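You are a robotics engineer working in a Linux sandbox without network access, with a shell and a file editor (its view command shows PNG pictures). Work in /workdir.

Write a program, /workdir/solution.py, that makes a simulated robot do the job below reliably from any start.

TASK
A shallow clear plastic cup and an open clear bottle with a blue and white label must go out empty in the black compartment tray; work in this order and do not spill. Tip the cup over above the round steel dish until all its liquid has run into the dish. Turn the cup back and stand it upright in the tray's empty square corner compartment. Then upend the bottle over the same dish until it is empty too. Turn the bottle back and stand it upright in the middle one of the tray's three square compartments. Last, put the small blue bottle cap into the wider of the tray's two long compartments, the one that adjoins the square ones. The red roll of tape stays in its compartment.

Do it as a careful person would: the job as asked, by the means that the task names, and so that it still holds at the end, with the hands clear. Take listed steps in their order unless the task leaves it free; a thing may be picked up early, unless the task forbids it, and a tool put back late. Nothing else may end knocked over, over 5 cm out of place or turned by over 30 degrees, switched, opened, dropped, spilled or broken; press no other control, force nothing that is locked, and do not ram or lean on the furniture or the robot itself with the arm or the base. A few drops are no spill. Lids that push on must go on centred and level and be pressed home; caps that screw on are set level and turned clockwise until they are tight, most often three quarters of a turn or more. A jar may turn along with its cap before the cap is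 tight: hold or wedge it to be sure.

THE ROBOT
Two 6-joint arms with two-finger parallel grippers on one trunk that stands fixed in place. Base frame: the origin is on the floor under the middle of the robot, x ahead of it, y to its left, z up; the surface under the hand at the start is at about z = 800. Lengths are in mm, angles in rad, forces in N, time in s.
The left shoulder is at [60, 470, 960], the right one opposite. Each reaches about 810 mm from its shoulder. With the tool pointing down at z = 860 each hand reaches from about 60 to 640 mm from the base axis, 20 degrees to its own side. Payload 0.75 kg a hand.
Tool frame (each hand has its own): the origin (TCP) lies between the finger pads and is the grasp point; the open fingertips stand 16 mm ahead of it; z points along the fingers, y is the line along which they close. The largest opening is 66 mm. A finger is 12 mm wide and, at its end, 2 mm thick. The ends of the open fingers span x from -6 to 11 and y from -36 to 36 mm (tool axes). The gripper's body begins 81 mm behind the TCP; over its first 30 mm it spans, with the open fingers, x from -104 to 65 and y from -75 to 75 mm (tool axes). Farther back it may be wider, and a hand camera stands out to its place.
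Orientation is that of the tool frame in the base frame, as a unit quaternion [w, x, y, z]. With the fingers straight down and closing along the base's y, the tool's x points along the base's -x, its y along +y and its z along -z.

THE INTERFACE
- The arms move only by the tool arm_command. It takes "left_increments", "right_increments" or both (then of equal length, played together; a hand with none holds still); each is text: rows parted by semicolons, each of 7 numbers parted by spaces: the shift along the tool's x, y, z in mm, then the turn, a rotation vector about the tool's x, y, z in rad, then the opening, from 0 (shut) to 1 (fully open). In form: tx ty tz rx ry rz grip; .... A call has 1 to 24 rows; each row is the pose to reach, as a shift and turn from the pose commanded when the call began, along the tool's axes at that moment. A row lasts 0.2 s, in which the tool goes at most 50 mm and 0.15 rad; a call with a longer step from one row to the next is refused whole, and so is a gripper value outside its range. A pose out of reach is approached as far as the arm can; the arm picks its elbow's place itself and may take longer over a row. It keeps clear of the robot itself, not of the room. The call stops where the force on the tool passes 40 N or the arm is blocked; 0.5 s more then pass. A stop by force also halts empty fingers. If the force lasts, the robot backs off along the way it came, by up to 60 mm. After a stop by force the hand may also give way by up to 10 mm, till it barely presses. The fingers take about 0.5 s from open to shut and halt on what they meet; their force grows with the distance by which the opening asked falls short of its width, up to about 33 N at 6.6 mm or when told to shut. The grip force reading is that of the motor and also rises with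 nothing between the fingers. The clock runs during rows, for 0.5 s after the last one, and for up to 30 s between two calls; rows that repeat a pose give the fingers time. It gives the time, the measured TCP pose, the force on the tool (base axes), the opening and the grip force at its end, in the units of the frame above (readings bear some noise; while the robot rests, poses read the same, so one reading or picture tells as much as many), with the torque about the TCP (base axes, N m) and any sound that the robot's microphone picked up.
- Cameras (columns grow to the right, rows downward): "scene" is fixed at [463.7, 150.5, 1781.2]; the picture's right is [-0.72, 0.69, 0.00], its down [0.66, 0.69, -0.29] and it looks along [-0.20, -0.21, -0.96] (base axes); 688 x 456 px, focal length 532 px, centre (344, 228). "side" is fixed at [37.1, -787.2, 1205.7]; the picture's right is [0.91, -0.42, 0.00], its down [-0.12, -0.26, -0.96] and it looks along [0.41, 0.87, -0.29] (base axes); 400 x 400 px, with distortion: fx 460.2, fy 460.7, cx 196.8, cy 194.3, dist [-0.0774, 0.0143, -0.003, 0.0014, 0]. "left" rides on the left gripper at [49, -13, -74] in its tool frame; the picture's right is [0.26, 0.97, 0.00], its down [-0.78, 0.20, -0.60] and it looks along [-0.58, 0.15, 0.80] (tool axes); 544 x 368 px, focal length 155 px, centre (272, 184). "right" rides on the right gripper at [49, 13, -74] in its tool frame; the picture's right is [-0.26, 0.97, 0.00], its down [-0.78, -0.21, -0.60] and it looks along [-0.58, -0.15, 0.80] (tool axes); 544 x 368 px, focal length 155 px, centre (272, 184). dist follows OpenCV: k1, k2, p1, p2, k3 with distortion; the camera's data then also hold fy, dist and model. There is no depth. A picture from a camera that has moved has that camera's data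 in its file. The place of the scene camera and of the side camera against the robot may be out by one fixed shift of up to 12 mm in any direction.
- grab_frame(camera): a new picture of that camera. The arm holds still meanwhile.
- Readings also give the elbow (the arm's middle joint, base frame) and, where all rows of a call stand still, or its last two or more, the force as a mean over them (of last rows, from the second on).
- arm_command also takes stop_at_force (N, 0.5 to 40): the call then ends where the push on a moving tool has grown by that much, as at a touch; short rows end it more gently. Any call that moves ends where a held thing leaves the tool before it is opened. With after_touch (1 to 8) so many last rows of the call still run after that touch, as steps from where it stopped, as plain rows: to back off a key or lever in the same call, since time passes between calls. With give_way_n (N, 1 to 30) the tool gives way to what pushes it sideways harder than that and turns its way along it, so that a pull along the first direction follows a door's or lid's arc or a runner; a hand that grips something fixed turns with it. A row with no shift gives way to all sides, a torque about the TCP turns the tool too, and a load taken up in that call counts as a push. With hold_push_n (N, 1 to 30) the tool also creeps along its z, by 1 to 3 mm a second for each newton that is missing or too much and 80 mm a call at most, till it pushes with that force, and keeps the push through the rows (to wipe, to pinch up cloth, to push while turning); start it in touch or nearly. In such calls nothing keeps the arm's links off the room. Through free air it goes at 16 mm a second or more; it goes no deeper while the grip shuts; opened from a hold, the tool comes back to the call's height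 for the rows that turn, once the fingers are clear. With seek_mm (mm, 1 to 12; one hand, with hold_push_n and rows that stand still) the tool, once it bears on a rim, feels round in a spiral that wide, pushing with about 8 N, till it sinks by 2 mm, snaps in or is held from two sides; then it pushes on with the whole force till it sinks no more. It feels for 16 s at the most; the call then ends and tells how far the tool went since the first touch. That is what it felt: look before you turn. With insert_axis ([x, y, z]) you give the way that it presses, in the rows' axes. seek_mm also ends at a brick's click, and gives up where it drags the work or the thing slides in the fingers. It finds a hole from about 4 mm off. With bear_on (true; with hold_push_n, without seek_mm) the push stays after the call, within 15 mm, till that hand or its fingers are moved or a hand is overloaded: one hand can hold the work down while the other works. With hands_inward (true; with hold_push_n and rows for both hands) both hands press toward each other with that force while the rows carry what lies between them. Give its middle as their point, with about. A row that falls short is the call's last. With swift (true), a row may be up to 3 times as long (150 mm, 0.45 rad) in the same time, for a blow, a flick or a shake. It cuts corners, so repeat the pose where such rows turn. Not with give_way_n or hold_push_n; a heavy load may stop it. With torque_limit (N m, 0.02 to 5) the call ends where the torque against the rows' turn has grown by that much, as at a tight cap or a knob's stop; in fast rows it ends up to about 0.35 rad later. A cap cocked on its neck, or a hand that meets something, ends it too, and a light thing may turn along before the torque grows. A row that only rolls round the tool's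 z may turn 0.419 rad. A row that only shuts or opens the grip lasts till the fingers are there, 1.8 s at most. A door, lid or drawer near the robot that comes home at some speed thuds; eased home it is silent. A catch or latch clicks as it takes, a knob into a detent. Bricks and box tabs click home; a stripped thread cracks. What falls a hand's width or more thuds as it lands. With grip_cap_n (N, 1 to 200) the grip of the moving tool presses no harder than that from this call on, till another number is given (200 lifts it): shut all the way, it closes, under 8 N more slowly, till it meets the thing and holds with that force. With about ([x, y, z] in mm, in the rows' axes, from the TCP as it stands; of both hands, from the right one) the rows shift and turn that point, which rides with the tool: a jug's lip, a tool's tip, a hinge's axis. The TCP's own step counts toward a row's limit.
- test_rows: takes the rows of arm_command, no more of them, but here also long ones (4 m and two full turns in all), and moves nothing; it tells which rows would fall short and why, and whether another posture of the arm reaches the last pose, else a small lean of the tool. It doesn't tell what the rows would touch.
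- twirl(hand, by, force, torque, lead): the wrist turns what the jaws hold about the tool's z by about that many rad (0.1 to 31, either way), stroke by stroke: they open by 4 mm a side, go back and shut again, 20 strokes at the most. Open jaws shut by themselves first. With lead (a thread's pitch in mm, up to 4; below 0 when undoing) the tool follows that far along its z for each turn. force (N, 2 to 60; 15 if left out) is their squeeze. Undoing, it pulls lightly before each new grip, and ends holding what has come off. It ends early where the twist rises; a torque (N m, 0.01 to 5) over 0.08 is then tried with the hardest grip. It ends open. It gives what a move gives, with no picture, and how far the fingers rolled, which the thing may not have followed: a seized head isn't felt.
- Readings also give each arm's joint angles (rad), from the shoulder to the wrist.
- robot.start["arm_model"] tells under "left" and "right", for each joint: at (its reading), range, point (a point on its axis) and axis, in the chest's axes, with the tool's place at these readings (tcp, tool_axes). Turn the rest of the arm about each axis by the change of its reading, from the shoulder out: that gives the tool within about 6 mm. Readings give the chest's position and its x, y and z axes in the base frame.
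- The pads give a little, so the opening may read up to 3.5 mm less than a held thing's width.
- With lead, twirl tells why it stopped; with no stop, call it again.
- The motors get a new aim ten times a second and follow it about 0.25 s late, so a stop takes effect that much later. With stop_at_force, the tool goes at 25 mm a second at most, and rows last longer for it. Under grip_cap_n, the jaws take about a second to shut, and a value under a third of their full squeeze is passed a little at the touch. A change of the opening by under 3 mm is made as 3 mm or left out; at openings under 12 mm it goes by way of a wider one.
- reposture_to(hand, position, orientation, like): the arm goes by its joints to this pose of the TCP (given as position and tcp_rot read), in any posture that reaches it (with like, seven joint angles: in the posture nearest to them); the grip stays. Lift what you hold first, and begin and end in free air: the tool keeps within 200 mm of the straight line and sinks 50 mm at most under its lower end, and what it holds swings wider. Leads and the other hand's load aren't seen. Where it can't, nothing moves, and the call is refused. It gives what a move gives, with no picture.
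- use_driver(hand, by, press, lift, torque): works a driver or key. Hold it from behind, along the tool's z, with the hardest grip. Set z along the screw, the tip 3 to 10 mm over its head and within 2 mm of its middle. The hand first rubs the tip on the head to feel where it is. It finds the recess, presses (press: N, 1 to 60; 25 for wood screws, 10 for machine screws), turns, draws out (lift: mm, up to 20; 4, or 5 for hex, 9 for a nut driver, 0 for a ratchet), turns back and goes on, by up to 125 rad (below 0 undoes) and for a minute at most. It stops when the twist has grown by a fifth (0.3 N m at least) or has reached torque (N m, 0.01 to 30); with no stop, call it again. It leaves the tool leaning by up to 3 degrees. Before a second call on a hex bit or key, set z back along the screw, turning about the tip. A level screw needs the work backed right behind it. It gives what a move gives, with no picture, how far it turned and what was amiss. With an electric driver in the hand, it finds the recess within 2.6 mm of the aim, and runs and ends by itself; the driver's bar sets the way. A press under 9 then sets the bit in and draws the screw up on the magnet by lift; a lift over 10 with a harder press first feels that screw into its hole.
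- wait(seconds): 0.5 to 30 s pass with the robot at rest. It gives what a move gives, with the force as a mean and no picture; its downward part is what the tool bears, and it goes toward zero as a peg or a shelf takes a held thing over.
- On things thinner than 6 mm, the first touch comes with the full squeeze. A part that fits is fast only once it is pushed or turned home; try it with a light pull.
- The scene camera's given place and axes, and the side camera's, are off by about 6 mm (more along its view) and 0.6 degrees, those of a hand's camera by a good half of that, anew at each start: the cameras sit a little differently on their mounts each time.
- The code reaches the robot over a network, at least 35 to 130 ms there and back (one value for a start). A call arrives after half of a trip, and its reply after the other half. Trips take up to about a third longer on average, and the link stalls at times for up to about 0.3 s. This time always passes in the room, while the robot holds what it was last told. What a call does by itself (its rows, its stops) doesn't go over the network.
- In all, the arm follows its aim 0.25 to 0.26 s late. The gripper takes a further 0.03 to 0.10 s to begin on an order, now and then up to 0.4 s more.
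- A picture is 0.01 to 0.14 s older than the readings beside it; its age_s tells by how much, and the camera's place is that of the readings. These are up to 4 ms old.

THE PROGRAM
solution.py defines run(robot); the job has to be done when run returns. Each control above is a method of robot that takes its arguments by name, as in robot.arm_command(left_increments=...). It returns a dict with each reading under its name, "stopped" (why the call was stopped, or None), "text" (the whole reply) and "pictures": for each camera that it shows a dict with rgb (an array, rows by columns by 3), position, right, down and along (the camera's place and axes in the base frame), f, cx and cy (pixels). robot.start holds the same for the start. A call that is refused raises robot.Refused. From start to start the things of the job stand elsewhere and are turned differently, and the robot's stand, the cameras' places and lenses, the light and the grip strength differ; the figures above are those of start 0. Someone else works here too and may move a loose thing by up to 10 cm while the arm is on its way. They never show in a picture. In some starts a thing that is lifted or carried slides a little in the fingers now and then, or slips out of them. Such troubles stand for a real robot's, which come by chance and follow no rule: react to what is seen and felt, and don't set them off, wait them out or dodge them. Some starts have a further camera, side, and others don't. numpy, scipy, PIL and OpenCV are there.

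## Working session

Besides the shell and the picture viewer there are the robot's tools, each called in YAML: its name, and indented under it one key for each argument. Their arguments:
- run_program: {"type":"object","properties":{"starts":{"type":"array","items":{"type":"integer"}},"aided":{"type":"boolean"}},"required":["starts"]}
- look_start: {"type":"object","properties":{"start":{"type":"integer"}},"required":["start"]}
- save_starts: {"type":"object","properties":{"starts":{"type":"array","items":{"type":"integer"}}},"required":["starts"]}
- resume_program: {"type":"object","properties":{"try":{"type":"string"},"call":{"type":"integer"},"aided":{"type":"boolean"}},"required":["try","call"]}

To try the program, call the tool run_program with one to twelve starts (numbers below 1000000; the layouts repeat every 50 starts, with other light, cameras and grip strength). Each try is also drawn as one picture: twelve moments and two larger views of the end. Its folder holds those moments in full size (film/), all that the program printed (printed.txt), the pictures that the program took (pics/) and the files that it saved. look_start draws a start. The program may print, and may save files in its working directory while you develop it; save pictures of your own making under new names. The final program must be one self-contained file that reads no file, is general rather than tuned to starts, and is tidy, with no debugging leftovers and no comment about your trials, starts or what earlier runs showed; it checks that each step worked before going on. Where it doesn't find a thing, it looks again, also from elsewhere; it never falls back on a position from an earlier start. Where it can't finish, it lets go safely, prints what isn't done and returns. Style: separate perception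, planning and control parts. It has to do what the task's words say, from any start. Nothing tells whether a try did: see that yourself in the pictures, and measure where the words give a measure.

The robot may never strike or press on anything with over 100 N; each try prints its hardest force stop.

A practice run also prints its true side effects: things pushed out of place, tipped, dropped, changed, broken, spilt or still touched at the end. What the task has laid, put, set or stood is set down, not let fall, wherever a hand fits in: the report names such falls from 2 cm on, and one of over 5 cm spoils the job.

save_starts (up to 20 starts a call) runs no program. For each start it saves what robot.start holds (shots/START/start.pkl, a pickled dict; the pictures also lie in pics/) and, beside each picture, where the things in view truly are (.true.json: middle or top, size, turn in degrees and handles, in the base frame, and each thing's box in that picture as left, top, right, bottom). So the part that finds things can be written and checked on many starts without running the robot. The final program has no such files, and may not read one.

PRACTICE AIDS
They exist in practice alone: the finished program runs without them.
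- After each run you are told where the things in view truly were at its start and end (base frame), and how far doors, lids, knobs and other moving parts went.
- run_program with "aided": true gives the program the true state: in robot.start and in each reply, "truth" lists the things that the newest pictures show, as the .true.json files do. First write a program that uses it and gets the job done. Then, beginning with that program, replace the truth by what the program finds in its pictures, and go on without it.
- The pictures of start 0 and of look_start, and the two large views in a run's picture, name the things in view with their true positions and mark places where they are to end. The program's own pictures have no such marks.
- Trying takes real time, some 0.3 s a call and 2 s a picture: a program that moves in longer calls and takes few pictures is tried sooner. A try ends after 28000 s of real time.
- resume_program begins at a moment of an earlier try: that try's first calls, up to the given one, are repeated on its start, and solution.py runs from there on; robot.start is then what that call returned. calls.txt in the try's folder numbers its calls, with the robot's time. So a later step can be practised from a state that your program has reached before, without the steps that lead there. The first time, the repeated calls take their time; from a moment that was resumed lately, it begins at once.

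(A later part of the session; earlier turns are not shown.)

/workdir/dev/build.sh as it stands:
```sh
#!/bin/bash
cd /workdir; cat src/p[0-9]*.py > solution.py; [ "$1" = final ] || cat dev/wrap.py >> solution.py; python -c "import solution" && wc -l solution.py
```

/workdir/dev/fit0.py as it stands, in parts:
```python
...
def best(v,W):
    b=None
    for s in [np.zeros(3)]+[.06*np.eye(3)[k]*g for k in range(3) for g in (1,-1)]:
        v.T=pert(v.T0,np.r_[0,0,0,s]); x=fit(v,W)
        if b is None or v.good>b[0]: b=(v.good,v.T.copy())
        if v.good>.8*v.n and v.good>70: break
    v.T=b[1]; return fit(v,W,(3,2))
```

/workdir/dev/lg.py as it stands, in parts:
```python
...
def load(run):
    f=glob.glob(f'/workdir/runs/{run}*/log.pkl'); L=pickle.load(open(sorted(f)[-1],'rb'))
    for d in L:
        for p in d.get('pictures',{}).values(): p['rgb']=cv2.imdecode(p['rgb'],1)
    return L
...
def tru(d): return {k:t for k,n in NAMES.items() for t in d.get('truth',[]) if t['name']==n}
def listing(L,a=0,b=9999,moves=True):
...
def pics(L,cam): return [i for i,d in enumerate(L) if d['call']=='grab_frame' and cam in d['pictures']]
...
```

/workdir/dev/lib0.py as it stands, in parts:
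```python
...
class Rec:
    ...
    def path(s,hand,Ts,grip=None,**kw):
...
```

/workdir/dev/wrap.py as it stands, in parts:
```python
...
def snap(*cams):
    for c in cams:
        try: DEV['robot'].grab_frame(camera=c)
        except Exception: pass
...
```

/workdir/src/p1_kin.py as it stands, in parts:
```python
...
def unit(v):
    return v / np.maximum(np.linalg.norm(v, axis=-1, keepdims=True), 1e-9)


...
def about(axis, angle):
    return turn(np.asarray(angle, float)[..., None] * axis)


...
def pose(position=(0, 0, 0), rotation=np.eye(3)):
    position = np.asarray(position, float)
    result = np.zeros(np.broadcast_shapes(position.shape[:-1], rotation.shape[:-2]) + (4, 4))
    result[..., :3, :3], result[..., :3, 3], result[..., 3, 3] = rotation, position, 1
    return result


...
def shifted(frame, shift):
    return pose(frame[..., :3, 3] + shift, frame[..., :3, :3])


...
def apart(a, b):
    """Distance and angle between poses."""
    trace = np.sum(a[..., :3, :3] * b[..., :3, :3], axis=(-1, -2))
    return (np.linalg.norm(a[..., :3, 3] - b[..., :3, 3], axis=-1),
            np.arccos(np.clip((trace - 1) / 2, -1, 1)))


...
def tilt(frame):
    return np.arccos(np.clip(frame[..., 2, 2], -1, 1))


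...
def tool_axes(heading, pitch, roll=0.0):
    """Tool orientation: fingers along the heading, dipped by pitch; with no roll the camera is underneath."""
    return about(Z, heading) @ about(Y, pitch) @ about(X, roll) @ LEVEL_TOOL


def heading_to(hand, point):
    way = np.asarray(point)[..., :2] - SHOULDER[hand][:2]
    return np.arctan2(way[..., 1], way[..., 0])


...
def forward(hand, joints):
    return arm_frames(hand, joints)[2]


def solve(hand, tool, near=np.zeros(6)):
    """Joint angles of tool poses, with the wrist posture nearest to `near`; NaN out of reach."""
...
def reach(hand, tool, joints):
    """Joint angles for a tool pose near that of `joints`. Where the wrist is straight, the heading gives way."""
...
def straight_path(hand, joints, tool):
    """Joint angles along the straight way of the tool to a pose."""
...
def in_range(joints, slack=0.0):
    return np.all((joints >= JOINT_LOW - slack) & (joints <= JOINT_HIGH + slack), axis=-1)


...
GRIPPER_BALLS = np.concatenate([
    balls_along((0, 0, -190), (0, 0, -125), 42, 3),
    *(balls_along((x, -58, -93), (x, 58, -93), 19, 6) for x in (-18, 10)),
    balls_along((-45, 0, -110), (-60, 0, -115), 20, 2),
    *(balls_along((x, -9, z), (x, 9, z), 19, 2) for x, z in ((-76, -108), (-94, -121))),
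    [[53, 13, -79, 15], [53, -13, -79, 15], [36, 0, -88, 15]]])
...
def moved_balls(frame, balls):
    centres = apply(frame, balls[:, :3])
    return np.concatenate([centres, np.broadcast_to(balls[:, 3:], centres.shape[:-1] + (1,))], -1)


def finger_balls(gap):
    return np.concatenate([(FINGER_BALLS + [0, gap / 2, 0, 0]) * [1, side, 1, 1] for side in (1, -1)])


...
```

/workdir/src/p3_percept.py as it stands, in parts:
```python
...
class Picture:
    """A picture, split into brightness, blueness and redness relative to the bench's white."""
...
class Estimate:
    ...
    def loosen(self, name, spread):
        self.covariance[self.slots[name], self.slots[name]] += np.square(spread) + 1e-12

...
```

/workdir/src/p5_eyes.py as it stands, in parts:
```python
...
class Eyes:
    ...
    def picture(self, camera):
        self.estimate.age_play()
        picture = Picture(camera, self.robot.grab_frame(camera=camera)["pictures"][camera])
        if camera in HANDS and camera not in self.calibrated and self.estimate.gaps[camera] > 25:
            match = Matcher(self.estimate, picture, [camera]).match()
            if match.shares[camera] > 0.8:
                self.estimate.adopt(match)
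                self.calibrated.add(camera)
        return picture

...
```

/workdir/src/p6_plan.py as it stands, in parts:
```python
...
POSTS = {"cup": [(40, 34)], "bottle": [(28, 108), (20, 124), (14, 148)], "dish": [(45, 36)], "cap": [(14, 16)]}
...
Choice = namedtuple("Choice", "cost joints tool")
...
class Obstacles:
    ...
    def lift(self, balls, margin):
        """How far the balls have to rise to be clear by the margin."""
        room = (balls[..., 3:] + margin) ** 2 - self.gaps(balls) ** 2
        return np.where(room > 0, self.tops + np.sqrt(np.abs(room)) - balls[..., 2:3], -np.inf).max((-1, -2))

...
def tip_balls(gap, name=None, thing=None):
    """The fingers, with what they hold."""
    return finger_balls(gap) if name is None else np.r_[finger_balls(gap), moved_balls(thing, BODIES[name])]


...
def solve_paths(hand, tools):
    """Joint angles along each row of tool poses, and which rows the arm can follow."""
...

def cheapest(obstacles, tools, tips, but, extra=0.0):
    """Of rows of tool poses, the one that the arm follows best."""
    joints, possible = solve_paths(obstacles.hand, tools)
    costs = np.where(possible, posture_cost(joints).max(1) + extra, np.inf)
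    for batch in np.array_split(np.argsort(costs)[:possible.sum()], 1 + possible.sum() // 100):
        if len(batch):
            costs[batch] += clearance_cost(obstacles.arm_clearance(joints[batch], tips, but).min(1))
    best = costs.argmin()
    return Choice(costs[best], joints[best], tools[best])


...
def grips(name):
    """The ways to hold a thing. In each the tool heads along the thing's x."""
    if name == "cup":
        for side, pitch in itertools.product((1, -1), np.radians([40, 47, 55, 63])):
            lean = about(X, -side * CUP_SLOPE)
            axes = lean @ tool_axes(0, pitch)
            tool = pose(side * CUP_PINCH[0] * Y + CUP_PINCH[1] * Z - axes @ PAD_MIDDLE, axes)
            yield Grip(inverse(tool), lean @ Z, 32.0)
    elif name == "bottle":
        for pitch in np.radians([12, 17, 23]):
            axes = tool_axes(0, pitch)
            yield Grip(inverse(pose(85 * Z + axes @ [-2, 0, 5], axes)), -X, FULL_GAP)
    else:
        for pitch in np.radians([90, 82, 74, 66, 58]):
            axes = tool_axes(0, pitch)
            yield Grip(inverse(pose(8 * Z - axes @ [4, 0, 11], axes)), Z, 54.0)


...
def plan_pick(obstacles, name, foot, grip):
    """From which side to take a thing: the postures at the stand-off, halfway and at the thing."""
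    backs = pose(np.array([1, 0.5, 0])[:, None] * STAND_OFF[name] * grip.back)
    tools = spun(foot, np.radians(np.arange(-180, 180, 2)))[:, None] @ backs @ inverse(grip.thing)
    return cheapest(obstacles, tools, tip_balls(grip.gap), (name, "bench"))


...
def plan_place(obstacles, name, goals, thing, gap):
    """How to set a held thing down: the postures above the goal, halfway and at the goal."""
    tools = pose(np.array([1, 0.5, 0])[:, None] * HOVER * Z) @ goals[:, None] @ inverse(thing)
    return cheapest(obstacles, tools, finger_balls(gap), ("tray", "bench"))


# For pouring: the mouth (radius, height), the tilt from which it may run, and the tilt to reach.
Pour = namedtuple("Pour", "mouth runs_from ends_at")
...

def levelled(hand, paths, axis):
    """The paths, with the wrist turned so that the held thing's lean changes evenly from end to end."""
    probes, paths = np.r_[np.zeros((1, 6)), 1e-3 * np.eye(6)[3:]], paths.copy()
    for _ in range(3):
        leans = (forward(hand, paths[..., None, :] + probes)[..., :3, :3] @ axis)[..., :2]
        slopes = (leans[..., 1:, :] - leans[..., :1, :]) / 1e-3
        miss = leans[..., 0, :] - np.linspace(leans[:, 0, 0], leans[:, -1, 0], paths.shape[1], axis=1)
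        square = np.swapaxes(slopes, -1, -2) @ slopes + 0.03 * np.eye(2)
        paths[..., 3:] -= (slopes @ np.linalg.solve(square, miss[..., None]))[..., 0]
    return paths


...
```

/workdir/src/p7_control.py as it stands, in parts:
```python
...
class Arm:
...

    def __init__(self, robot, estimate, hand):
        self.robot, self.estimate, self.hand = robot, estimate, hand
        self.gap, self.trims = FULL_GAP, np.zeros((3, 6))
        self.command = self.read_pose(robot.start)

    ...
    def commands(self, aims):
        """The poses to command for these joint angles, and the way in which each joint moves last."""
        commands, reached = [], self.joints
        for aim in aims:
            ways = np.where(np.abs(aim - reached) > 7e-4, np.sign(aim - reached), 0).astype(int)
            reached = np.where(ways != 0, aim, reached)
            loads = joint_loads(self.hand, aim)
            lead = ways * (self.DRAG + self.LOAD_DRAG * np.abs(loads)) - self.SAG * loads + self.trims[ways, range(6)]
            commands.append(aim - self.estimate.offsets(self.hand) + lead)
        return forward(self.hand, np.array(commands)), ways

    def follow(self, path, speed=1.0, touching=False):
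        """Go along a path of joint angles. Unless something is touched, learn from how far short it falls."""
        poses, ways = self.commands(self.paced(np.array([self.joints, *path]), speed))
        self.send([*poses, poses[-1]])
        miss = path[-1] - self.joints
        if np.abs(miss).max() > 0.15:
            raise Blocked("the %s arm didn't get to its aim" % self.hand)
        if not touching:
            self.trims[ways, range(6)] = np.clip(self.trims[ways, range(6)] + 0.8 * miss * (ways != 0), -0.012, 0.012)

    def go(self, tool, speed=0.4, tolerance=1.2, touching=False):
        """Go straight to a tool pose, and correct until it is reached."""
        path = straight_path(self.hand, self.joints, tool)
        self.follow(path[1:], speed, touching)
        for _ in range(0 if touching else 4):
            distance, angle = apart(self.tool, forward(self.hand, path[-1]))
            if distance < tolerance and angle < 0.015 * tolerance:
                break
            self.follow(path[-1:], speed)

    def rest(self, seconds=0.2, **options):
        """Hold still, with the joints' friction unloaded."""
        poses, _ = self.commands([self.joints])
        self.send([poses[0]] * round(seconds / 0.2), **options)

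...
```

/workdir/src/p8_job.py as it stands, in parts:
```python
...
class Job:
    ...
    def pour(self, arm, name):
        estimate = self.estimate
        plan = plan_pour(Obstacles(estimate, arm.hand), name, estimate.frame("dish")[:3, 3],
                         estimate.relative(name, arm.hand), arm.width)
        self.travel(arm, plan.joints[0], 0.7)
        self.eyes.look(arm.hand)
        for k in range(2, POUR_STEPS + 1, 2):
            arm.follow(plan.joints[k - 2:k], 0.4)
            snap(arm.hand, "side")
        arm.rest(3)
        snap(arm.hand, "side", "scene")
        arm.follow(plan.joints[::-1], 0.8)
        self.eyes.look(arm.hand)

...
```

View /workdir/dev/m1.png

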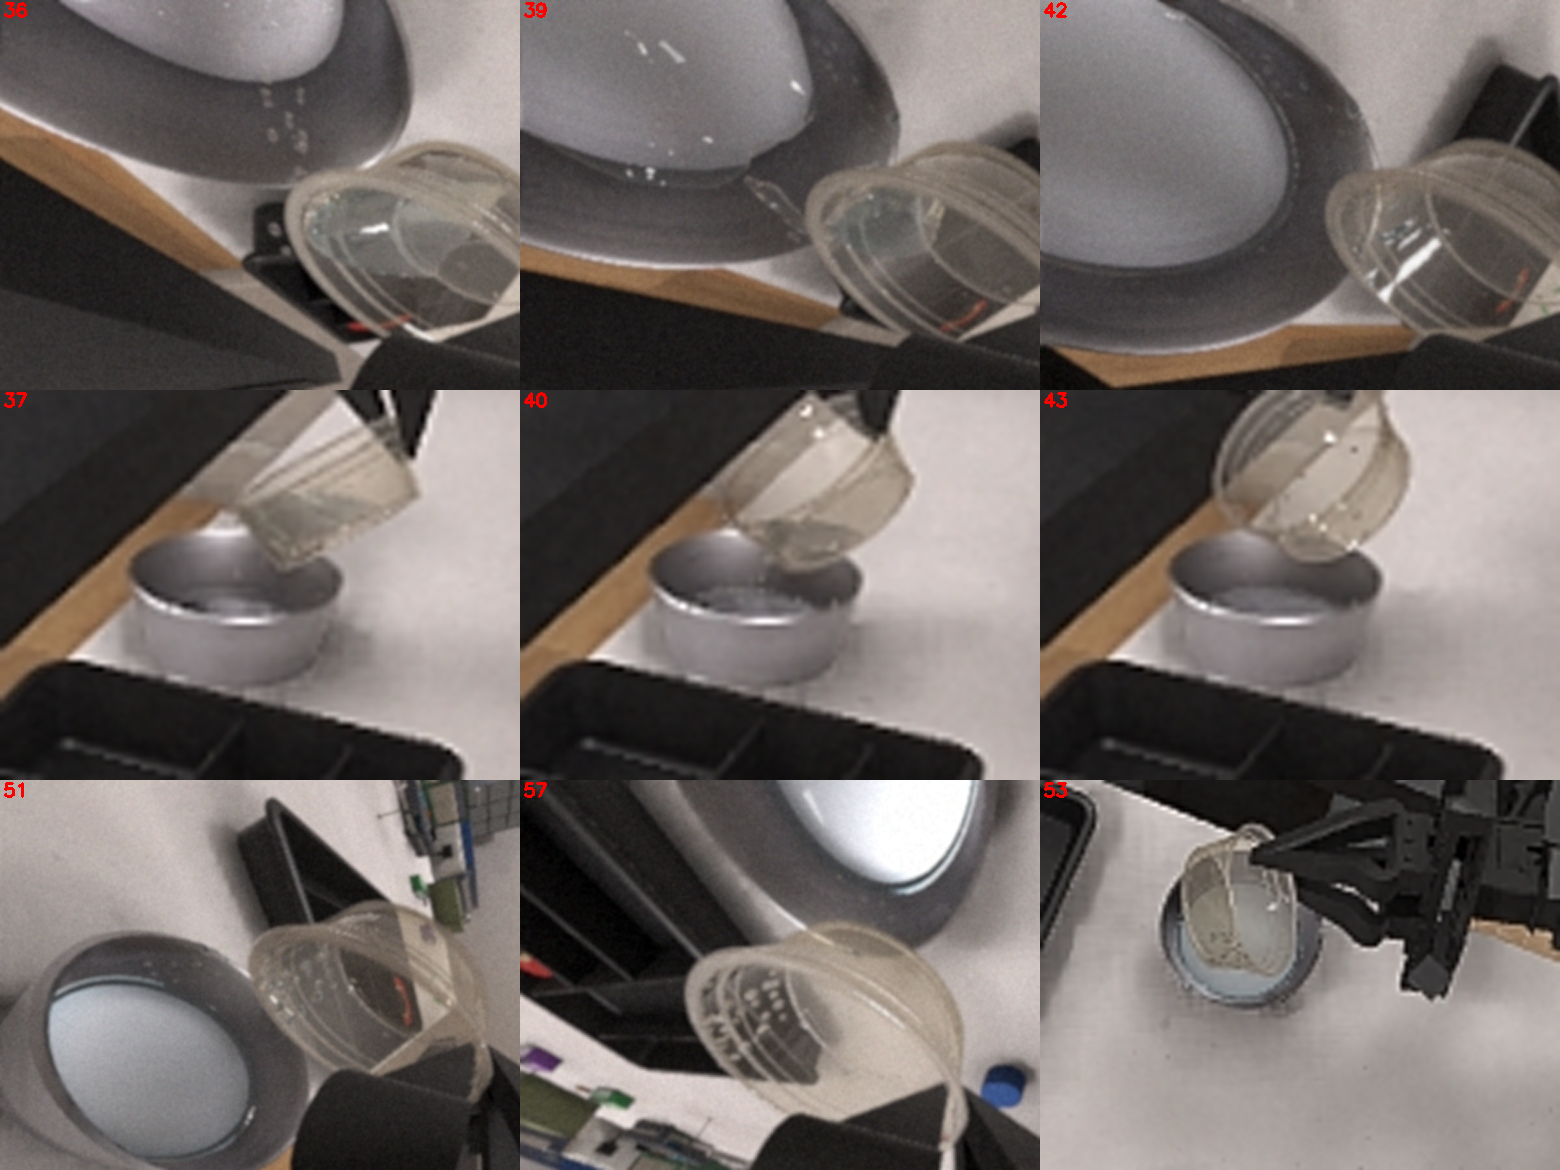

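```bash
cd /workdir; python - <<'E'
def sub(f,*pairs):
    s=open(f).read()
    for a,b in zip(pairs[::2],pairs[1::2]):
        assert a in s,(f,a); s=s.replace(a,b)
    open(f,'w').write(s)
import inspect
open('dev/ed.py','w').write('''def sub(f,*pairs):
    f='/workdir/src/'+f+'.py'; s=open(f).read()
    for a,b in zip(pairs[::2],pairs[1::2]):
        assert a in s,(f,a); s=s.replace(a,b)
    open(f,'w').write(s)
def cut(f,a,b,new):
    f='/workdir/src/'+f+'.py'; s=open(f).read(); i=s.index(a); j=s.index(b,i) if b else len(s)
    open(f,'w').write(s[:i]+new+s[j:])
''')
E
cd dev; python - <<'E'
from ed import *
cut('p6_plan','# For pouring:','def levelled','''# For pouring: the mouth (radius, height), how far past the dish's middle its lip is held, and the tilts at
# which the liquid may begin to run and has run out. From the cup it also runs back along the wall's outside.
Pour = namedtuple("Pour", "mouth lead runs_from runs_to")
POURS = {"cup": Pour((39.5, 33), 9.0, np.radians(25), np.radians(85)),
         "bottle": Pour((10.5, 148), -14.0, np.radians(85), np.radians(135))}
FULL_TILTS = {"cup": np.radians([115, 103]), "bottle": np.radians([150, 138])}
POUR_STEPS = 16


def pour_orientations(thing, full_tilt):
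    """Rows of tool orientations that tip the held thing from upright to the full tilt."""
    upright, axis = thing[:3, :3].T, thing[:3, 2]
    pitch, roll = np.arcsin(-upright[2, 2]), np.arctan2(upright[2, 1], -upright[2, 0])
    rolls, shares, rows = np.linspace(0, np.pi, 181), np.linspace(0.05, 1, POUR_STEPS), []
    for end_pitch, way in itertools.product(np.radians(np.arange(-8, 57, 8)), (1, -1)):
        enough = (tool_axes(0, end_pitch, roll + way * rolls) @ axis)[:, 2] < np.cos(full_tilt)
        for swing, dip in itertools.product((-0.6, -0.3, 0, 0.3, 0.6), (0, 0.3)) if enough.any() else ():
            rows.append(tool_axes(swing * (shares - 0.5), pitch + shares * (end_pitch - pitch) + dip * np.sin(np.pi * shares),
                                  roll + shares * way * rolls[enough.argmax()]))
    return np.array(rows).reshape(-1, POUR_STEPS, 3, 3)


def pour_choice(obstacles, name, dish, thing, gap, full_tilt):
    (radius, height), lead, runs_from, runs_to = POURS[name]
    headings = heading_to(obstacles.hand, dish) + np.radians(np.arange(-90, 91, 15))
    axes = (about(Z, headings)[:, None, None] @ pour_orientations(thing, full_tilt)).reshape(-1, POUR_STEPS, 3, 3)
    held = pose(rotation=axes) @ thing
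    up, tilts = held[..., :3, 2], tilt(held)
    ahead = unit(up * [1, 1, 0])
    lips = held[..., :3, 3] + height * up + radius * (up[..., 2:] * ahead - np.sin(tilts)[..., None] * Z)
    tools = pose(dish + (POSTS["dish"][0][1] + 12) * Z + lead * ahead - lips, axes)
    fit = (np.all((tilts < runs_from) | (np.linalg.norm(lips, axis=-1) > 50), 1)
           & in_range(solve(obstacles.hand, shifted(tools, 30 * Z)), 0.25).all(1))
    if not fit.any():
        return Choice(np.inf, None, None)
    tools, runs, tips = tools[fit], ((tilts > runs_from) & (tilts < runs_to))[fit], tip_balls(gap, name, thing)
    lifts = np.array([np.maximum(obstacles.lift(moved_balls(row, GRIPPER_BALLS), 18),
                                 obstacles.lift(moved_balls(row, tips), 11)) for row in tools]).clip(0)
    steps = np.abs(np.subtract.outer(*[np.arange(POUR_STEPS)] * 2))
    lifts = (lifts[:, None] - 12 * steps).max(-1)
    return cheapest(obstacles, shifted(tools, lifts[..., None] * Z), tips, ("dish",), ((lifts * runs).max(1) / 30) ** 2)


def plan_pour(obstacles, name, dish, thing, gap):
    """A way of tipping that keeps the lip low over the dish, and the fingers out of the stream."""
    choices = [pour_choice(obstacles, name, dish, thing, gap, full_tilt) for full_tilt in FULL_TILTS[name]]
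    return min((choice._replace(cost=choice.cost + k) for k, choice in enumerate(choices)), key=lambda choice: choice.cost)


''')
sub('p6_plan','''    return cheapest(obstacles, tools, tip_balls(grip.gap), (name, "bench"))''','''    return cheapest(obstacles, tools, tip_balls(grip.gap), (name, "bench"), precise=True)''',
'''finger_balls(gap), ("tray", "bench"))''','''finger_balls(gap), ("tray", "bench"), precise=True)''',
'''extra=0.0):
    """Of rows of tool poses, the one that the arm follows best."""
    joints, possible = solve_paths(obstacles.hand, tools)
''','''extra=0.0, precise=False):
    """Of rows of tool poses, the one that the arm follows best. Precise moves want a bent wrist."""
    joints, possible = solve_paths(obstacles.hand, tools)
    extra = extra + precise * 0.5 * np.maximum(1 - np.abs(joints[..., 4]).min(1) / 0.3, 0) ** 2
''')
sub('p7_control','''            ways = np.where(np.abs(aim - reached) > 7e-4,''','''            ways = np.where(np.abs(aim - reached) > self.NEAR_ENOUGH,''',
'''
    def __init__(self, robot, estimate, hand):''','''    NEAR_ENOUGH = np.array([1, 1, 1.5, 4, 3, 5]) * 1e-3     # rad

    def __init__(self, robot, estimate, hand):''',
'''        miss = path[-1] - self.joints
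''','''        miss = reach(self.hand, forward(self.hand, path[-1]), self.joints) - self.joints
''','0.8 * miss * (ways != 0), -0.012, 0.012','0.6 * miss * (ways != 0), -0.01, 0.01',
'tolerance=1.2','tolerance=1.6',
'''        path = straight_path(self.hand, self.joints, tool)
        self.follow(path[1:], speed, touching)
        for _ in range(0 if touching else 4):
            distance, angle = apart(self.tool, forward(self.hand, path[-1]))
            if distance < tolerance and angle < 0.015 * tolerance:
                break
            self.follow(path[-1:], speed)''','''        for _ in range(1 if touching else 4):
            self.follow(straight_path(self.hand, self.joints, tool)[1:], speed, touching)
            distance, angle = apart(self.tool, tool)
            if distance < tolerance and angle < 0.02 * tolerance:
                break''')
sub('p5_eyes','''        picture = Picture(camera''','''        if "grip" in self.estimate.bases:
            self.estimate.loosen("grip", [0.7, 0.3, 0.7, 0.03, 0.03, 0.03])
        picture = Picture(camera''')
cut('p8_job','        for k in range(2, POUR','        arm.rest(3)','''        if name == "cup":
            arm.follow(plan.joints, 0.8)
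        else:
            arm.follow(plan.joints[:10], 0.8)
            for k in (10, 11, 12, 13):
                arm.follow(plan.joints[k:k + 1], 0.4)
                snap(arm.hand, "side")
            arm.follow(plan.joints[14:], 0.6)
''')
E
./build.sh
```

```text
1343 solution.py
```

run_program:
  starts: [4]
  aided: true

```text
start 4: the program ran to its end; ended at 210 s after 129 calls; force stops 0; side effects: none; picture: runs/007_start4/film.png
truly, at the start (base frame, mm): clear scrap cup middle [361.0, 222.0, 816.0], turned 85.0 degrees; steel dish middle [289.0, 87.0, 818.0], turned 75.0 degrees; tray top [297.0, -56.0, 804.0], turned -90.0 degrees; alcohol bottle middle [476.0, 173.0, 874.0], turned -176.0 degrees; tray top [297.0, -130.0, 804.0], turned -90.0 degrees; lid middle [440.0, 110.0, 808.0], turned -90.0 degrees; tray top [356.0, -130.0, 804.0], turned -90.0 degrees; parts tray middle [335.0, -130.0, 817.0], turned -90.0 degrees; insulating tape middle [297.0, -204.0, 813.0], turned -90.0 degrees; arming switch middle [529.0, 370.0, 840.0], slid to 0.0 (shut 0.0, open 10.0); flight battery middle [535.0, 150.0, 814.0], turned -90.0 degrees; pitch stick middle [573.0, 367.0, 851.0], turned to 0.0 degrees (shut -26.0, open 26.0); red lead of the blue battery middle [546.0, 75.0, 804.0]; radio transmitter middle [569.0, 410.0, 818.0], turned -90.0 degrees; throttle stick middle [564.0, 453.0, 849.0], turned to -26.0 degrees (shut -26.0, open 26.0); blue battery plug middle [535.0, 22.0, 804.0], turned 0.0 degrees
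truly, at the end (base frame, mm): clear scrap cup middle [292.0, -52.0, 822.0], turned -52.0 degrees; steel dish middle [289.0, 87.0, 818.0], turned 75.0 degrees; tray top [294.0, -54.0, 804.0], turned -90.0 degrees; alcohol bottle middle [299.0, -122.0, 878.0], turned 100.0 degrees; tray top [294.0, -128.0, 804.0], turned -90.0 degrees; lid middle [440.0, 110.0, 808.0], turned -90.0 degrees; tray top [354.0, -127.0, 804.0], turned -90.0 degrees; tail tricopter motor middle [577.0, -433.0, 866.0], turned to -0.0 degrees (shut 0.0, open 360.0); throttle stick middle [564.0, 453.0, 849.0], turned to -26.0 degrees (shut -26.0, open 26.0); arming switch middle [529.0, 370.0, 840.0], slid to 0.0 (shut 0.0, open 10.0); flight battery middle [440.0, -610.0, 814.0], turned -90.0 degrees; clockwise spare propeller middle [340.0, -610.0, 803.0], turned -78.0 degrees; pitch stick middle [573.0, 367.0, 851.0], turned to 0.0 degrees (shut -26.0, open 26.0); anticlockwise spare propeller middle [280.0, -610.0, 803.0], turned -96.0 degrees; radio transmitter middle [569.0, 410.0, 818.0], turned -90.0 degrees; circuit board middle [515.0, 580.0, 804.0], turned -90.0 degrees
truly, parts that move: arming switch slides from 0 (shut) to 10 (open) mm: 0 at the start, 0 to 0 on the way, 0 at the end; pitch stick turns from -26 (shut) to 26 (open) degrees: 0 at the start, 0 to 0 on the way, 0 at the end; throttle stick turns from -26 (shut) to 26 (open) degrees: -26 at the start, -26 to -26 on the way, -26 at the end; tail tricopter motor turns from 0 (shut) to 360 (open) degrees: -0 at the start, -0 to -0 on the way, -0 at the end; flight camera turns from 0 (shut) to 50 (open) degrees: 17 at the start, 17 to 17 on the way, 17 at the end; front left motor turns from 0 (shut) to 360 (open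) degrees: -0 at the start, -0 to -0 on the way, -0 at the end; right tricopter motor turns from 0 (shut) to 360 (open) degrees: -0 at the start, -0 to -0 on the way, -0 at the end
```

```bash
cd /workdir/dev; python - <<'E'
from lg import *
L=load('007'); listing(L,30,999,False); print(pics(L,'side'),pics(L,'left'),pics(L,'right'))
for i,d in enumerate(L):
    T=tru(d)
    if d['call']=='grab_frame' and i>30 and 'side' in d['pictures']: print(i,[(k,[int(v) for v in T[k]['centre']],T[k]['tilt']) for k in ('cup','bottle','tray') if k in T])
E
```

```text
37 left  tray 0.83/6[0 4 1] cup 0.90/31[-3 3 -1] bottle 0.17/18[-3 3 0] cap 0.94/16[-2 3 0] dish 0.75/36[-1 3 1] 
40 left  tray 0.78/32[0 4 1] cup 0.81/31[-1 4 -2] 
43 left  tray 0.78/32[0 3 1] cup 0.74/31[-1 5 -2] 
46 left  tray 0.74/31[0 3 1] cup 0.90/31[-1 4 -1] 
63 scene  tray 0.27/62 cup 0.79/48[ 3 1 -1] bottle 0.98/57[-3 2 0] cap 1.00/16[-2 3 0] dish 0.79/56[-1 2 1] 
66 left  tray 0.89/27 bottle 0.49/72[-2 3 0] cap 0.75/16[-1 3 0] 0.97
70 left  tray 0.93/27 bottle 0.49/72[-2 3 0] cap 1.00/16[-1 3 0] 0.97
72 left  tray 0.74/23 bottle 0.50/72[-2 3 0] cap 0.81/16[-1 3 0] 1.00
74 left  tray 0.53/17 bottle 0.48/63[-2 3 0] cap 1.00/4[-1 3 0] 0.81
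77 ## gripped bottle 51.1
78 left  tray 0.53/17 bottle 0.55/56[-1 3 0] cap 1.00/5[-1 3 0] 
80 left  tray 1.00/10 bottle 0.53/57[2 1 3] 
82 left  tray 0.79/39[2 2 1] cup 0.50/28[ 3 1 -1] bottle 0.58/57[ 2 -2 1] cap 1.00/16[-1 3 0] dish 0.67/15[0 3 0] 
104 left  tray 0.89/37[2 2 0] cup 0.52/27[ 3 1 -1] bottle 0.56/57[ 2 -3 0] cap 1.00/16[-1 3 0] dish 0.56/16[0 3 0] 
107 left  tray 0.73/15[2 2 0] bottle 0.51/57[-2 -2 1] 
111 left  tray 0.79/14[2 2 1] bottle 0.50/56[-3 -2 0] 
114 left  tray 0.80/15[2 2 1] bottle 0.52/56[-2 -2 0] 
131 scene  tray 0.52/62 cup 0.77/48[ 3 2 -1] bottle 0.59/54[-2 2 0] cap 1.00/16[-1 2 0] dish 0.77/56[0 2 0] 
[33, 42, 45, 49, 52, 56, 59, 87, 90, 93, 96, 100, 110, 113, 117, 120, 124, 127] [4, 7, 12, 17, 19, 23, 25, 28, 32, 37, 40, 43, 46, 51, 55, 58, 66, 70, 72, 74, 78, 80, 82, 86, 89, 92, 95, 99, 104, 107, 111, 114, 119, 123, 126] [5]
33 [('cup', [290, 97, 889], 113), ('bottle', [476, 173, 874], 0), ('tray', [335, -130, 817], 0)]
42 [('cup', [297, -55, 869], 5), ('bottle', [476, 173, 874], 0), ('tray', [335, -130, 817], 0)]
45 [('cup', [296, -56, 858], 3), ('bottle', [476, 173, 874], 0), ('tray', [335, -130, 817], 0)]
49 [('cup', [297, -56, 836], 2), ('bottle', [476, 173, 874], 0), ('tray', [335, -130, 817], 0)]
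52 [('cup', [297, -57, 826], 2), ('bottle', [476, 173, 874], 0), ('tray', [335, -131, 817], 0)]
56 [('cup', [294, -54, 826], 2), ('bottle', [476, 173, 874], 0), ('tray', [332, -127, 817], 0)]
59 [('cup', [292, -51, 822], 3), ('bottle', [476, 173, 874], 0), ('tray', [332, -128, 817], 0)]
87 [('cup', [292, -51, 822], 3), ('bottle', [381, 93, 894], 89), ('tray', [332, -128, 817], 0)]
90 [('cup', [292, -51, 822], 3), ('bottle', [378, 87, 899], 98), ('tray', [332, -128, 817], 0)]
93 [('cup', [292, -51, 822], 3), ('bottle', [373, 83, 897], 108), ('tray', [332, -128, 817], 0)]
96 [('cup', [292, -51, 822], 3), ('bottle', [364, 79, 910], 118), ('tray', [332, -128, 817], 0)]
100 [('cup', [292, -51, 822], 3), ('bottle', [343, 78, 950], 140), ('tray', [332, -128, 817], 0)]
110 [('cup', [292, -51, 822], 3), ('bottle', [299, -124, 925], 3), ('tray', [332, -128, 817], 0)]
113 [('cup', [292, -51, 822], 3), ('bottle', [299, -125, 914], 3), ('tray', [332, -128, 817], 0)]
117 [('cup', [292, -51, 822], 3), ('bottle', [298, -125, 891], 3), ('tray', [332, -128, 817], 0)]
120 [('cup', [292, -51, 822], 3), ('bottle', [297, -124, 879], 3), ('tray', [332, -128, 817], 0)]
124 [('cup', [292, -52, 822], 3), ('bottle', [299, -122, 878], 0), ('tray', [332, -128, 817], 0)]
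127 [('cup', [292, -52, 822], 3), ('bottle', [299, -122, 878], 0), ('tray', [332, -128, 817], 0)]
```

```bash
cd /workdir; ls; ls src dev; wc -l src/*.py; cat src/p1_kin.py
```

```text
dev
pics
runs
shots
solution.py
src
start0
dev:
a1.py
a10.py
a11.py
a12.py
a13.py
a2.py
a3.py
a4.py
a5.py
a6.py
a7.py
a8.py
a9.py
build.sh
cal0.pkl
cal1.pkl
calib.py
calib2.py
crop.py
d0.txt
d1.py
d1.txt
d2.py
e1.py
e2.py
e3.py
ed.py
fit0.py
k1.py
lg.py
lib0.py
m1.png
m2.png
m3.png
mont.py
o5.pkl
off.py
pics.py
pl1.py
poses1.pkl
poses2.pkl
tab.py
wrap.py

src:
p1_kin.py
p2_shapes.py
p3_percept.py
p4_find.py
p5_eyes.py
p6_plan.py
p7_control.py
p8_job.py
  215 src/p1_kin.py
  152 src/p2_shapes.py
  292 src/p3_percept.py
   76 src/p4_find.py
   74 src/p5_eyes.py
  278 src/p6_plan.py
  113 src/p7_control.py
  105 src/p8_job.py
 1305 total
"""Empty a cup and a bottle into the steel dish, stand both in the parts tray, and add the cap.

Parts: geometry and kinematics, perception, planning, control, the job.
Lengths are in mm, angles in rad. Poses are 4 x 4 matrices; most functions also take stacks of them.
"""
import copy
import itertools
from collections import namedtuple

import cv2
import numpy as np
from scipy.spatial.transform import Rotation

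# ======================================================================================
# Geometry and kinematics
# ======================================================================================

X, Y, Z = np.eye(3)


def unit(v):
    return v / np.maximum(np.linalg.norm(v, axis=-1, keepdims=True), 1e-9)


def turn(vector):
    """Rotation matrices of rotation vectors."""
    v = np.asarray(vector, float)
    angle = np.linalg.norm(v, axis=-1)[..., None, None]
    x, y, z = np.moveaxis(unit(v), -1, 0)
    cross = np.stack([0 * x, -z, y, z, 0 * x, -x, -y, x, 0 * x], -1).reshape(v.shape[:-1] + (3, 3))
    return np.eye(3) + np.sin(angle) * cross + (1 - np.cos(angle)) * cross @ cross


def about(axis, angle):
    return turn(np.asarray(angle, float)[..., None] * axis)


def turn_vector(rotation):
    return Rotation.from_matrix(rotation).as_rotvec()


def pose(position=(0, 0, 0), rotation=np.eye(3)):
    position = np.asarray(position, float)
    result = np.zeros(np.broadcast_shapes(position.shape[:-1], rotation.shape[:-2]) + (4, 4))
    result[..., :3, :3], result[..., :3, 3], result[..., 3, 3] = rotation, position, 1
    return result


def inverse(frame):
    rotation = np.swapaxes(frame[..., :3, :3], -1, -2)
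    return pose(-(rotation @ frame[..., :3, 3:])[..., 0], rotation)


def nudge(six):
    """The pose of a shift and a rotation vector."""
    return pose(six[..., :3], turn(six[..., 3:]))


def apply(frame, points):
    """Points (n x 3) of a frame in its parent's axes."""
    return points @ np.swapaxes(frame[..., :3, :3], -1, -2) + frame[..., None, :3, 3]


def shifted(frame, shift):
    return pose(frame[..., :3, 3] + shift, frame[..., :3, :3])


def blend(a, b, shares):
    """Poses on the straight way from a to b."""
    shares = np.asarray(shares, float)[:, None]
    swing = turn_vector(b[:3, :3] @ a[:3, :3].T)
    return pose(a[:3, 3] + shares * (b[:3, 3] - a[:3, 3]), turn(shares * swing) @ a[:3, :3])


def apart(a, b):
    """Distance and angle between poses."""
    trace = np.sum(a[..., :3, :3] * b[..., :3, :3], axis=(-1, -2))
    return (np.linalg.norm(a[..., :3, 3] - b[..., :3, 3], axis=-1),
            np.arccos(np.clip((trace - 1) / 2, -1, 1)))


def flat(angle):
    """Level unit vectors at these headings."""
    angle = np.asarray(angle, float)
    return np.stack([np.cos(angle), np.sin(angle), 0 * angle], -1)


def tilt(frame):
    return np.arccos(np.clip(frame[..., 2, 2], -1, 1))


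HANDS = ("left", "right")
SHOULDER = {"left": np.array([60.0, 470, 960]), "right": np.array([60.0, -470, 960])}
MIRROR = {"left": -1, "right": 1}
UPPER_ARM, FOREARM, WRIST_TO_TCP = np.array([60.0, 0, 300]), 300.0, 199.7
LEVEL_TOOL = np.array([[0.0, 0, 1], [0, 1, 0], [-1, 0, 0]])
FULL_GAP = 66.0
BENCH_Z = 800.0
# The elbow stays bent: on a stretched arm the joints' friction reads as a force that stops the move.
JOINT_LOW = np.array([-0.9, -1.6, 0.8, -2.9, -1.72, -2.92])
JOINT_HIGH = np.array([1.9, 1.15, 2.85, 2.9, 2.08, 2.92])


def other_hand(hand):
    return HANDS[1 - HANDS.index(hand)]


def tool_axes(heading, pitch, roll=0.0):
    """Tool orientation: fingers along the heading, dipped by pitch; with no roll the camera is underneath."""
    return about(Z, heading) @ about(Y, pitch) @ about(X, roll) @ LEVEL_TOOL


def heading_to(hand, point):
    way = np.asarray(point)[..., :2] - SHOULDER[hand][:2]
    return np.arctan2(way[..., 1], way[..., 0])


def arm_frames(hand, joints):
    """Frames of the upper arm, the forearm and the tool."""
    q, side = np.moveaxis(np.asarray(joints, float), -1, 0), MIRROR[hand]
    upper = about(Z, side * q[0]) @ about(Y, q[1])
    fore = upper @ about(Y, q[2] - np.pi / 2)
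    wrist = fore @ about(X, side * q[3]) @ about(Y, q[4]) @ about(X, side * q[5])
    elbow = SHOULDER[hand] + upper @ UPPER_ARM
    tcp = elbow + FOREARM * fore[..., 0] + WRIST_TO_TCP * wrist[..., 0]
    return pose(SHOULDER[hand], upper), pose(elbow, fore), pose(tcp, wrist @ LEVEL_TOOL)


def forward(hand, joints):
    return arm_frames(hand, joints)[2]


def solve(hand, tool, near=np.zeros(6)):
    """Joint angles of tool poses, with the wrist posture nearest to `near`; NaN out of reach."""
    side, upper, offset = MIRROR[hand], np.linalg.norm(UPPER_ARM), np.arctan2(UPPER_ARM[0], UPPER_ARM[2])
    way = tool[..., :3, 3] - WRIST_TO_TCP * tool[..., :3, 2] - SHOULDER[hand]
    heading, out = np.arctan2(way[..., 1], way[..., 0]), np.hypot(way[..., 0], way[..., 1])
    cosine = (out ** 2 + way[..., 2] ** 2 - upper ** 2 - FOREARM ** 2) / (2 * upper * FOREARM)
    bend = np.arccos(np.where(np.abs(cosine) <= 1, cosine, np.nan))
    lean = np.arctan2(out, way[..., 2]) - np.arctan2(FOREARM * np.sin(bend), upper + FOREARM * np.cos(bend))
    fore = about(Z, heading) @ about(Y, lean + bend - np.pi / 2)
    m = np.swapaxes(fore, -1, -2) @ tool[..., :3, :3] @ LEVEL_TOOL.T
    postures = [np.stack([side * heading, lean - offset, bend + offset,
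                          side * np.arctan2(flip * m[..., 1, 0], -flip * m[..., 2, 0]),
                          flip * np.arccos(np.clip(m[..., 0, 0], -1, 1)),
                          side * np.arctan2(flip * m[..., 0, 1], flip * m[..., 0, 2])], -1) for flip in (1, -1)]
    first, second = (np.abs(q - near)[..., 3] + np.abs(q - near)[..., 4] for q in postures)
    return np.where((first <= second)[..., None], *postures)


def reach(hand, tool, joints):
    """Joint angles for a tool pose near that of `joints`. Where the wrist is straight, the heading gives way."""
    weights, seed = np.array([1, 1, 1, 150, 150, 40]), joints
    for _ in range(6):
        frames = forward(hand, joints + np.r_[np.zeros((1, 6)), 1e-4 * np.eye(6)])
        misses = weights * np.c_[tool[:3, 3] - frames[:, :3, 3],
                                 turn_vector(tool[:3, :3] @ np.swapaxes(frames[:, :3, :3], 1, 2))]
        slopes = (misses[0] - misses[1:]) / 1e-4
        joints = joints + np.linalg.solve(slopes @ slopes.T + 25 * np.eye(6), slopes @ misses[0] + 25 * (seed - joints))
    return joints


def straight_path(hand, joints, tool):
    """Joint angles along the straight way of the tool to a pose."""
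    begin, path = forward(hand, joints), [joints]
    distance, angle = apart(begin, tool)
    for step in blend(begin, tool, np.linspace(0, 1, 2 + int(distance / 15 + angle / 0.15))[1:]):
        path.append(reach(hand, step, path[-1]))


def in_range(joints, slack=0.0):
    return np.all((joints >= JOINT_LOW - slack) & (joints <= JOINT_HIGH + slack), axis=-1)


def joint_loads(hand, joints):
    """Torques (N m) that the arm's own weight puts on its joints."""
    def heights(q):
        upper, fore, tool = arm_frames(hand, q)
        return (0.8 * apply(upper, 0.7 * UPPER_ARM[None]) + 0.73 * apply(fore, 0.6 * FOREARM * X[None])
                + 0.72 * apply(tool, np.array([[-15.0, 0, -110]])))[..., 0, 2]
    return -9.81e-3 * (heights(joints + 1e-4 * np.eye(6)) - heights(joints)) / 1e-4


def balls_along(start, end, radius, count):
    return np.c_[np.linspace(start, end, count), np.broadcast_to(radius, count)]


# The robot's shape as balls (x, y, z, radius) in the frames of its links.
UPPER_ARM_BALLS = np.r_[balls_along((0, 0, 0), (0, 0, 290), 42, 7), [[60, 0, 300, 50]]]
FOREARM_BALLS = balls_along((40, 0, 0), (300, 0, 0), 38, 8)
GRIPPER_BALLS = np.concatenate([
    balls_along((0, 0, -190), (0, 0, -125), 42, 3),
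    *(balls_along((x, -58, -93), (x, 58, -93), 19, 6) for x in (-18, 10)),
    balls_along((-45, 0, -110), (-60, 0, -115), 20, 2),
    *(balls_along((x, -9, z), (x, 9, z), 19, 2) for x, z in ((-76, -108), (-94, -121))),
    [[53, 13, -79, 15], [53, -13, -79, 15], [36, 0, -88, 15]]])
FINGER_BALLS = np.array([[4, 1, 12, 5], [2, 4, 2, 7], [0, 8, -10, 10], [-1, 12, -25, 14],
                         [-2, 17, -43, 19], [-4, 18, -63, 21]], float)


def moved_balls(frame, balls):
    centres = apply(frame, balls[:, :3])
    return np.concatenate([centres, np.broadcast_to(balls[:, 3:], centres.shape[:-1] + (1,))], -1)


def finger_balls(gap):
    return np.concatenate([(FINGER_BALLS + [0, gap / 2, 0, 0]) * [1, side, 1, 1] for side in (1, -1)])


def arm_balls(hand, joints):
    """Balls of the arm and the gripper's body, without the fingers."""
    links = zip(arm_frames(hand, joints), (UPPER_ARM_BALLS, FOREARM_BALLS, GRIPPER_BALLS))
    return np.concatenate([moved_balls(frame, balls) for frame, balls in links], -2)
```

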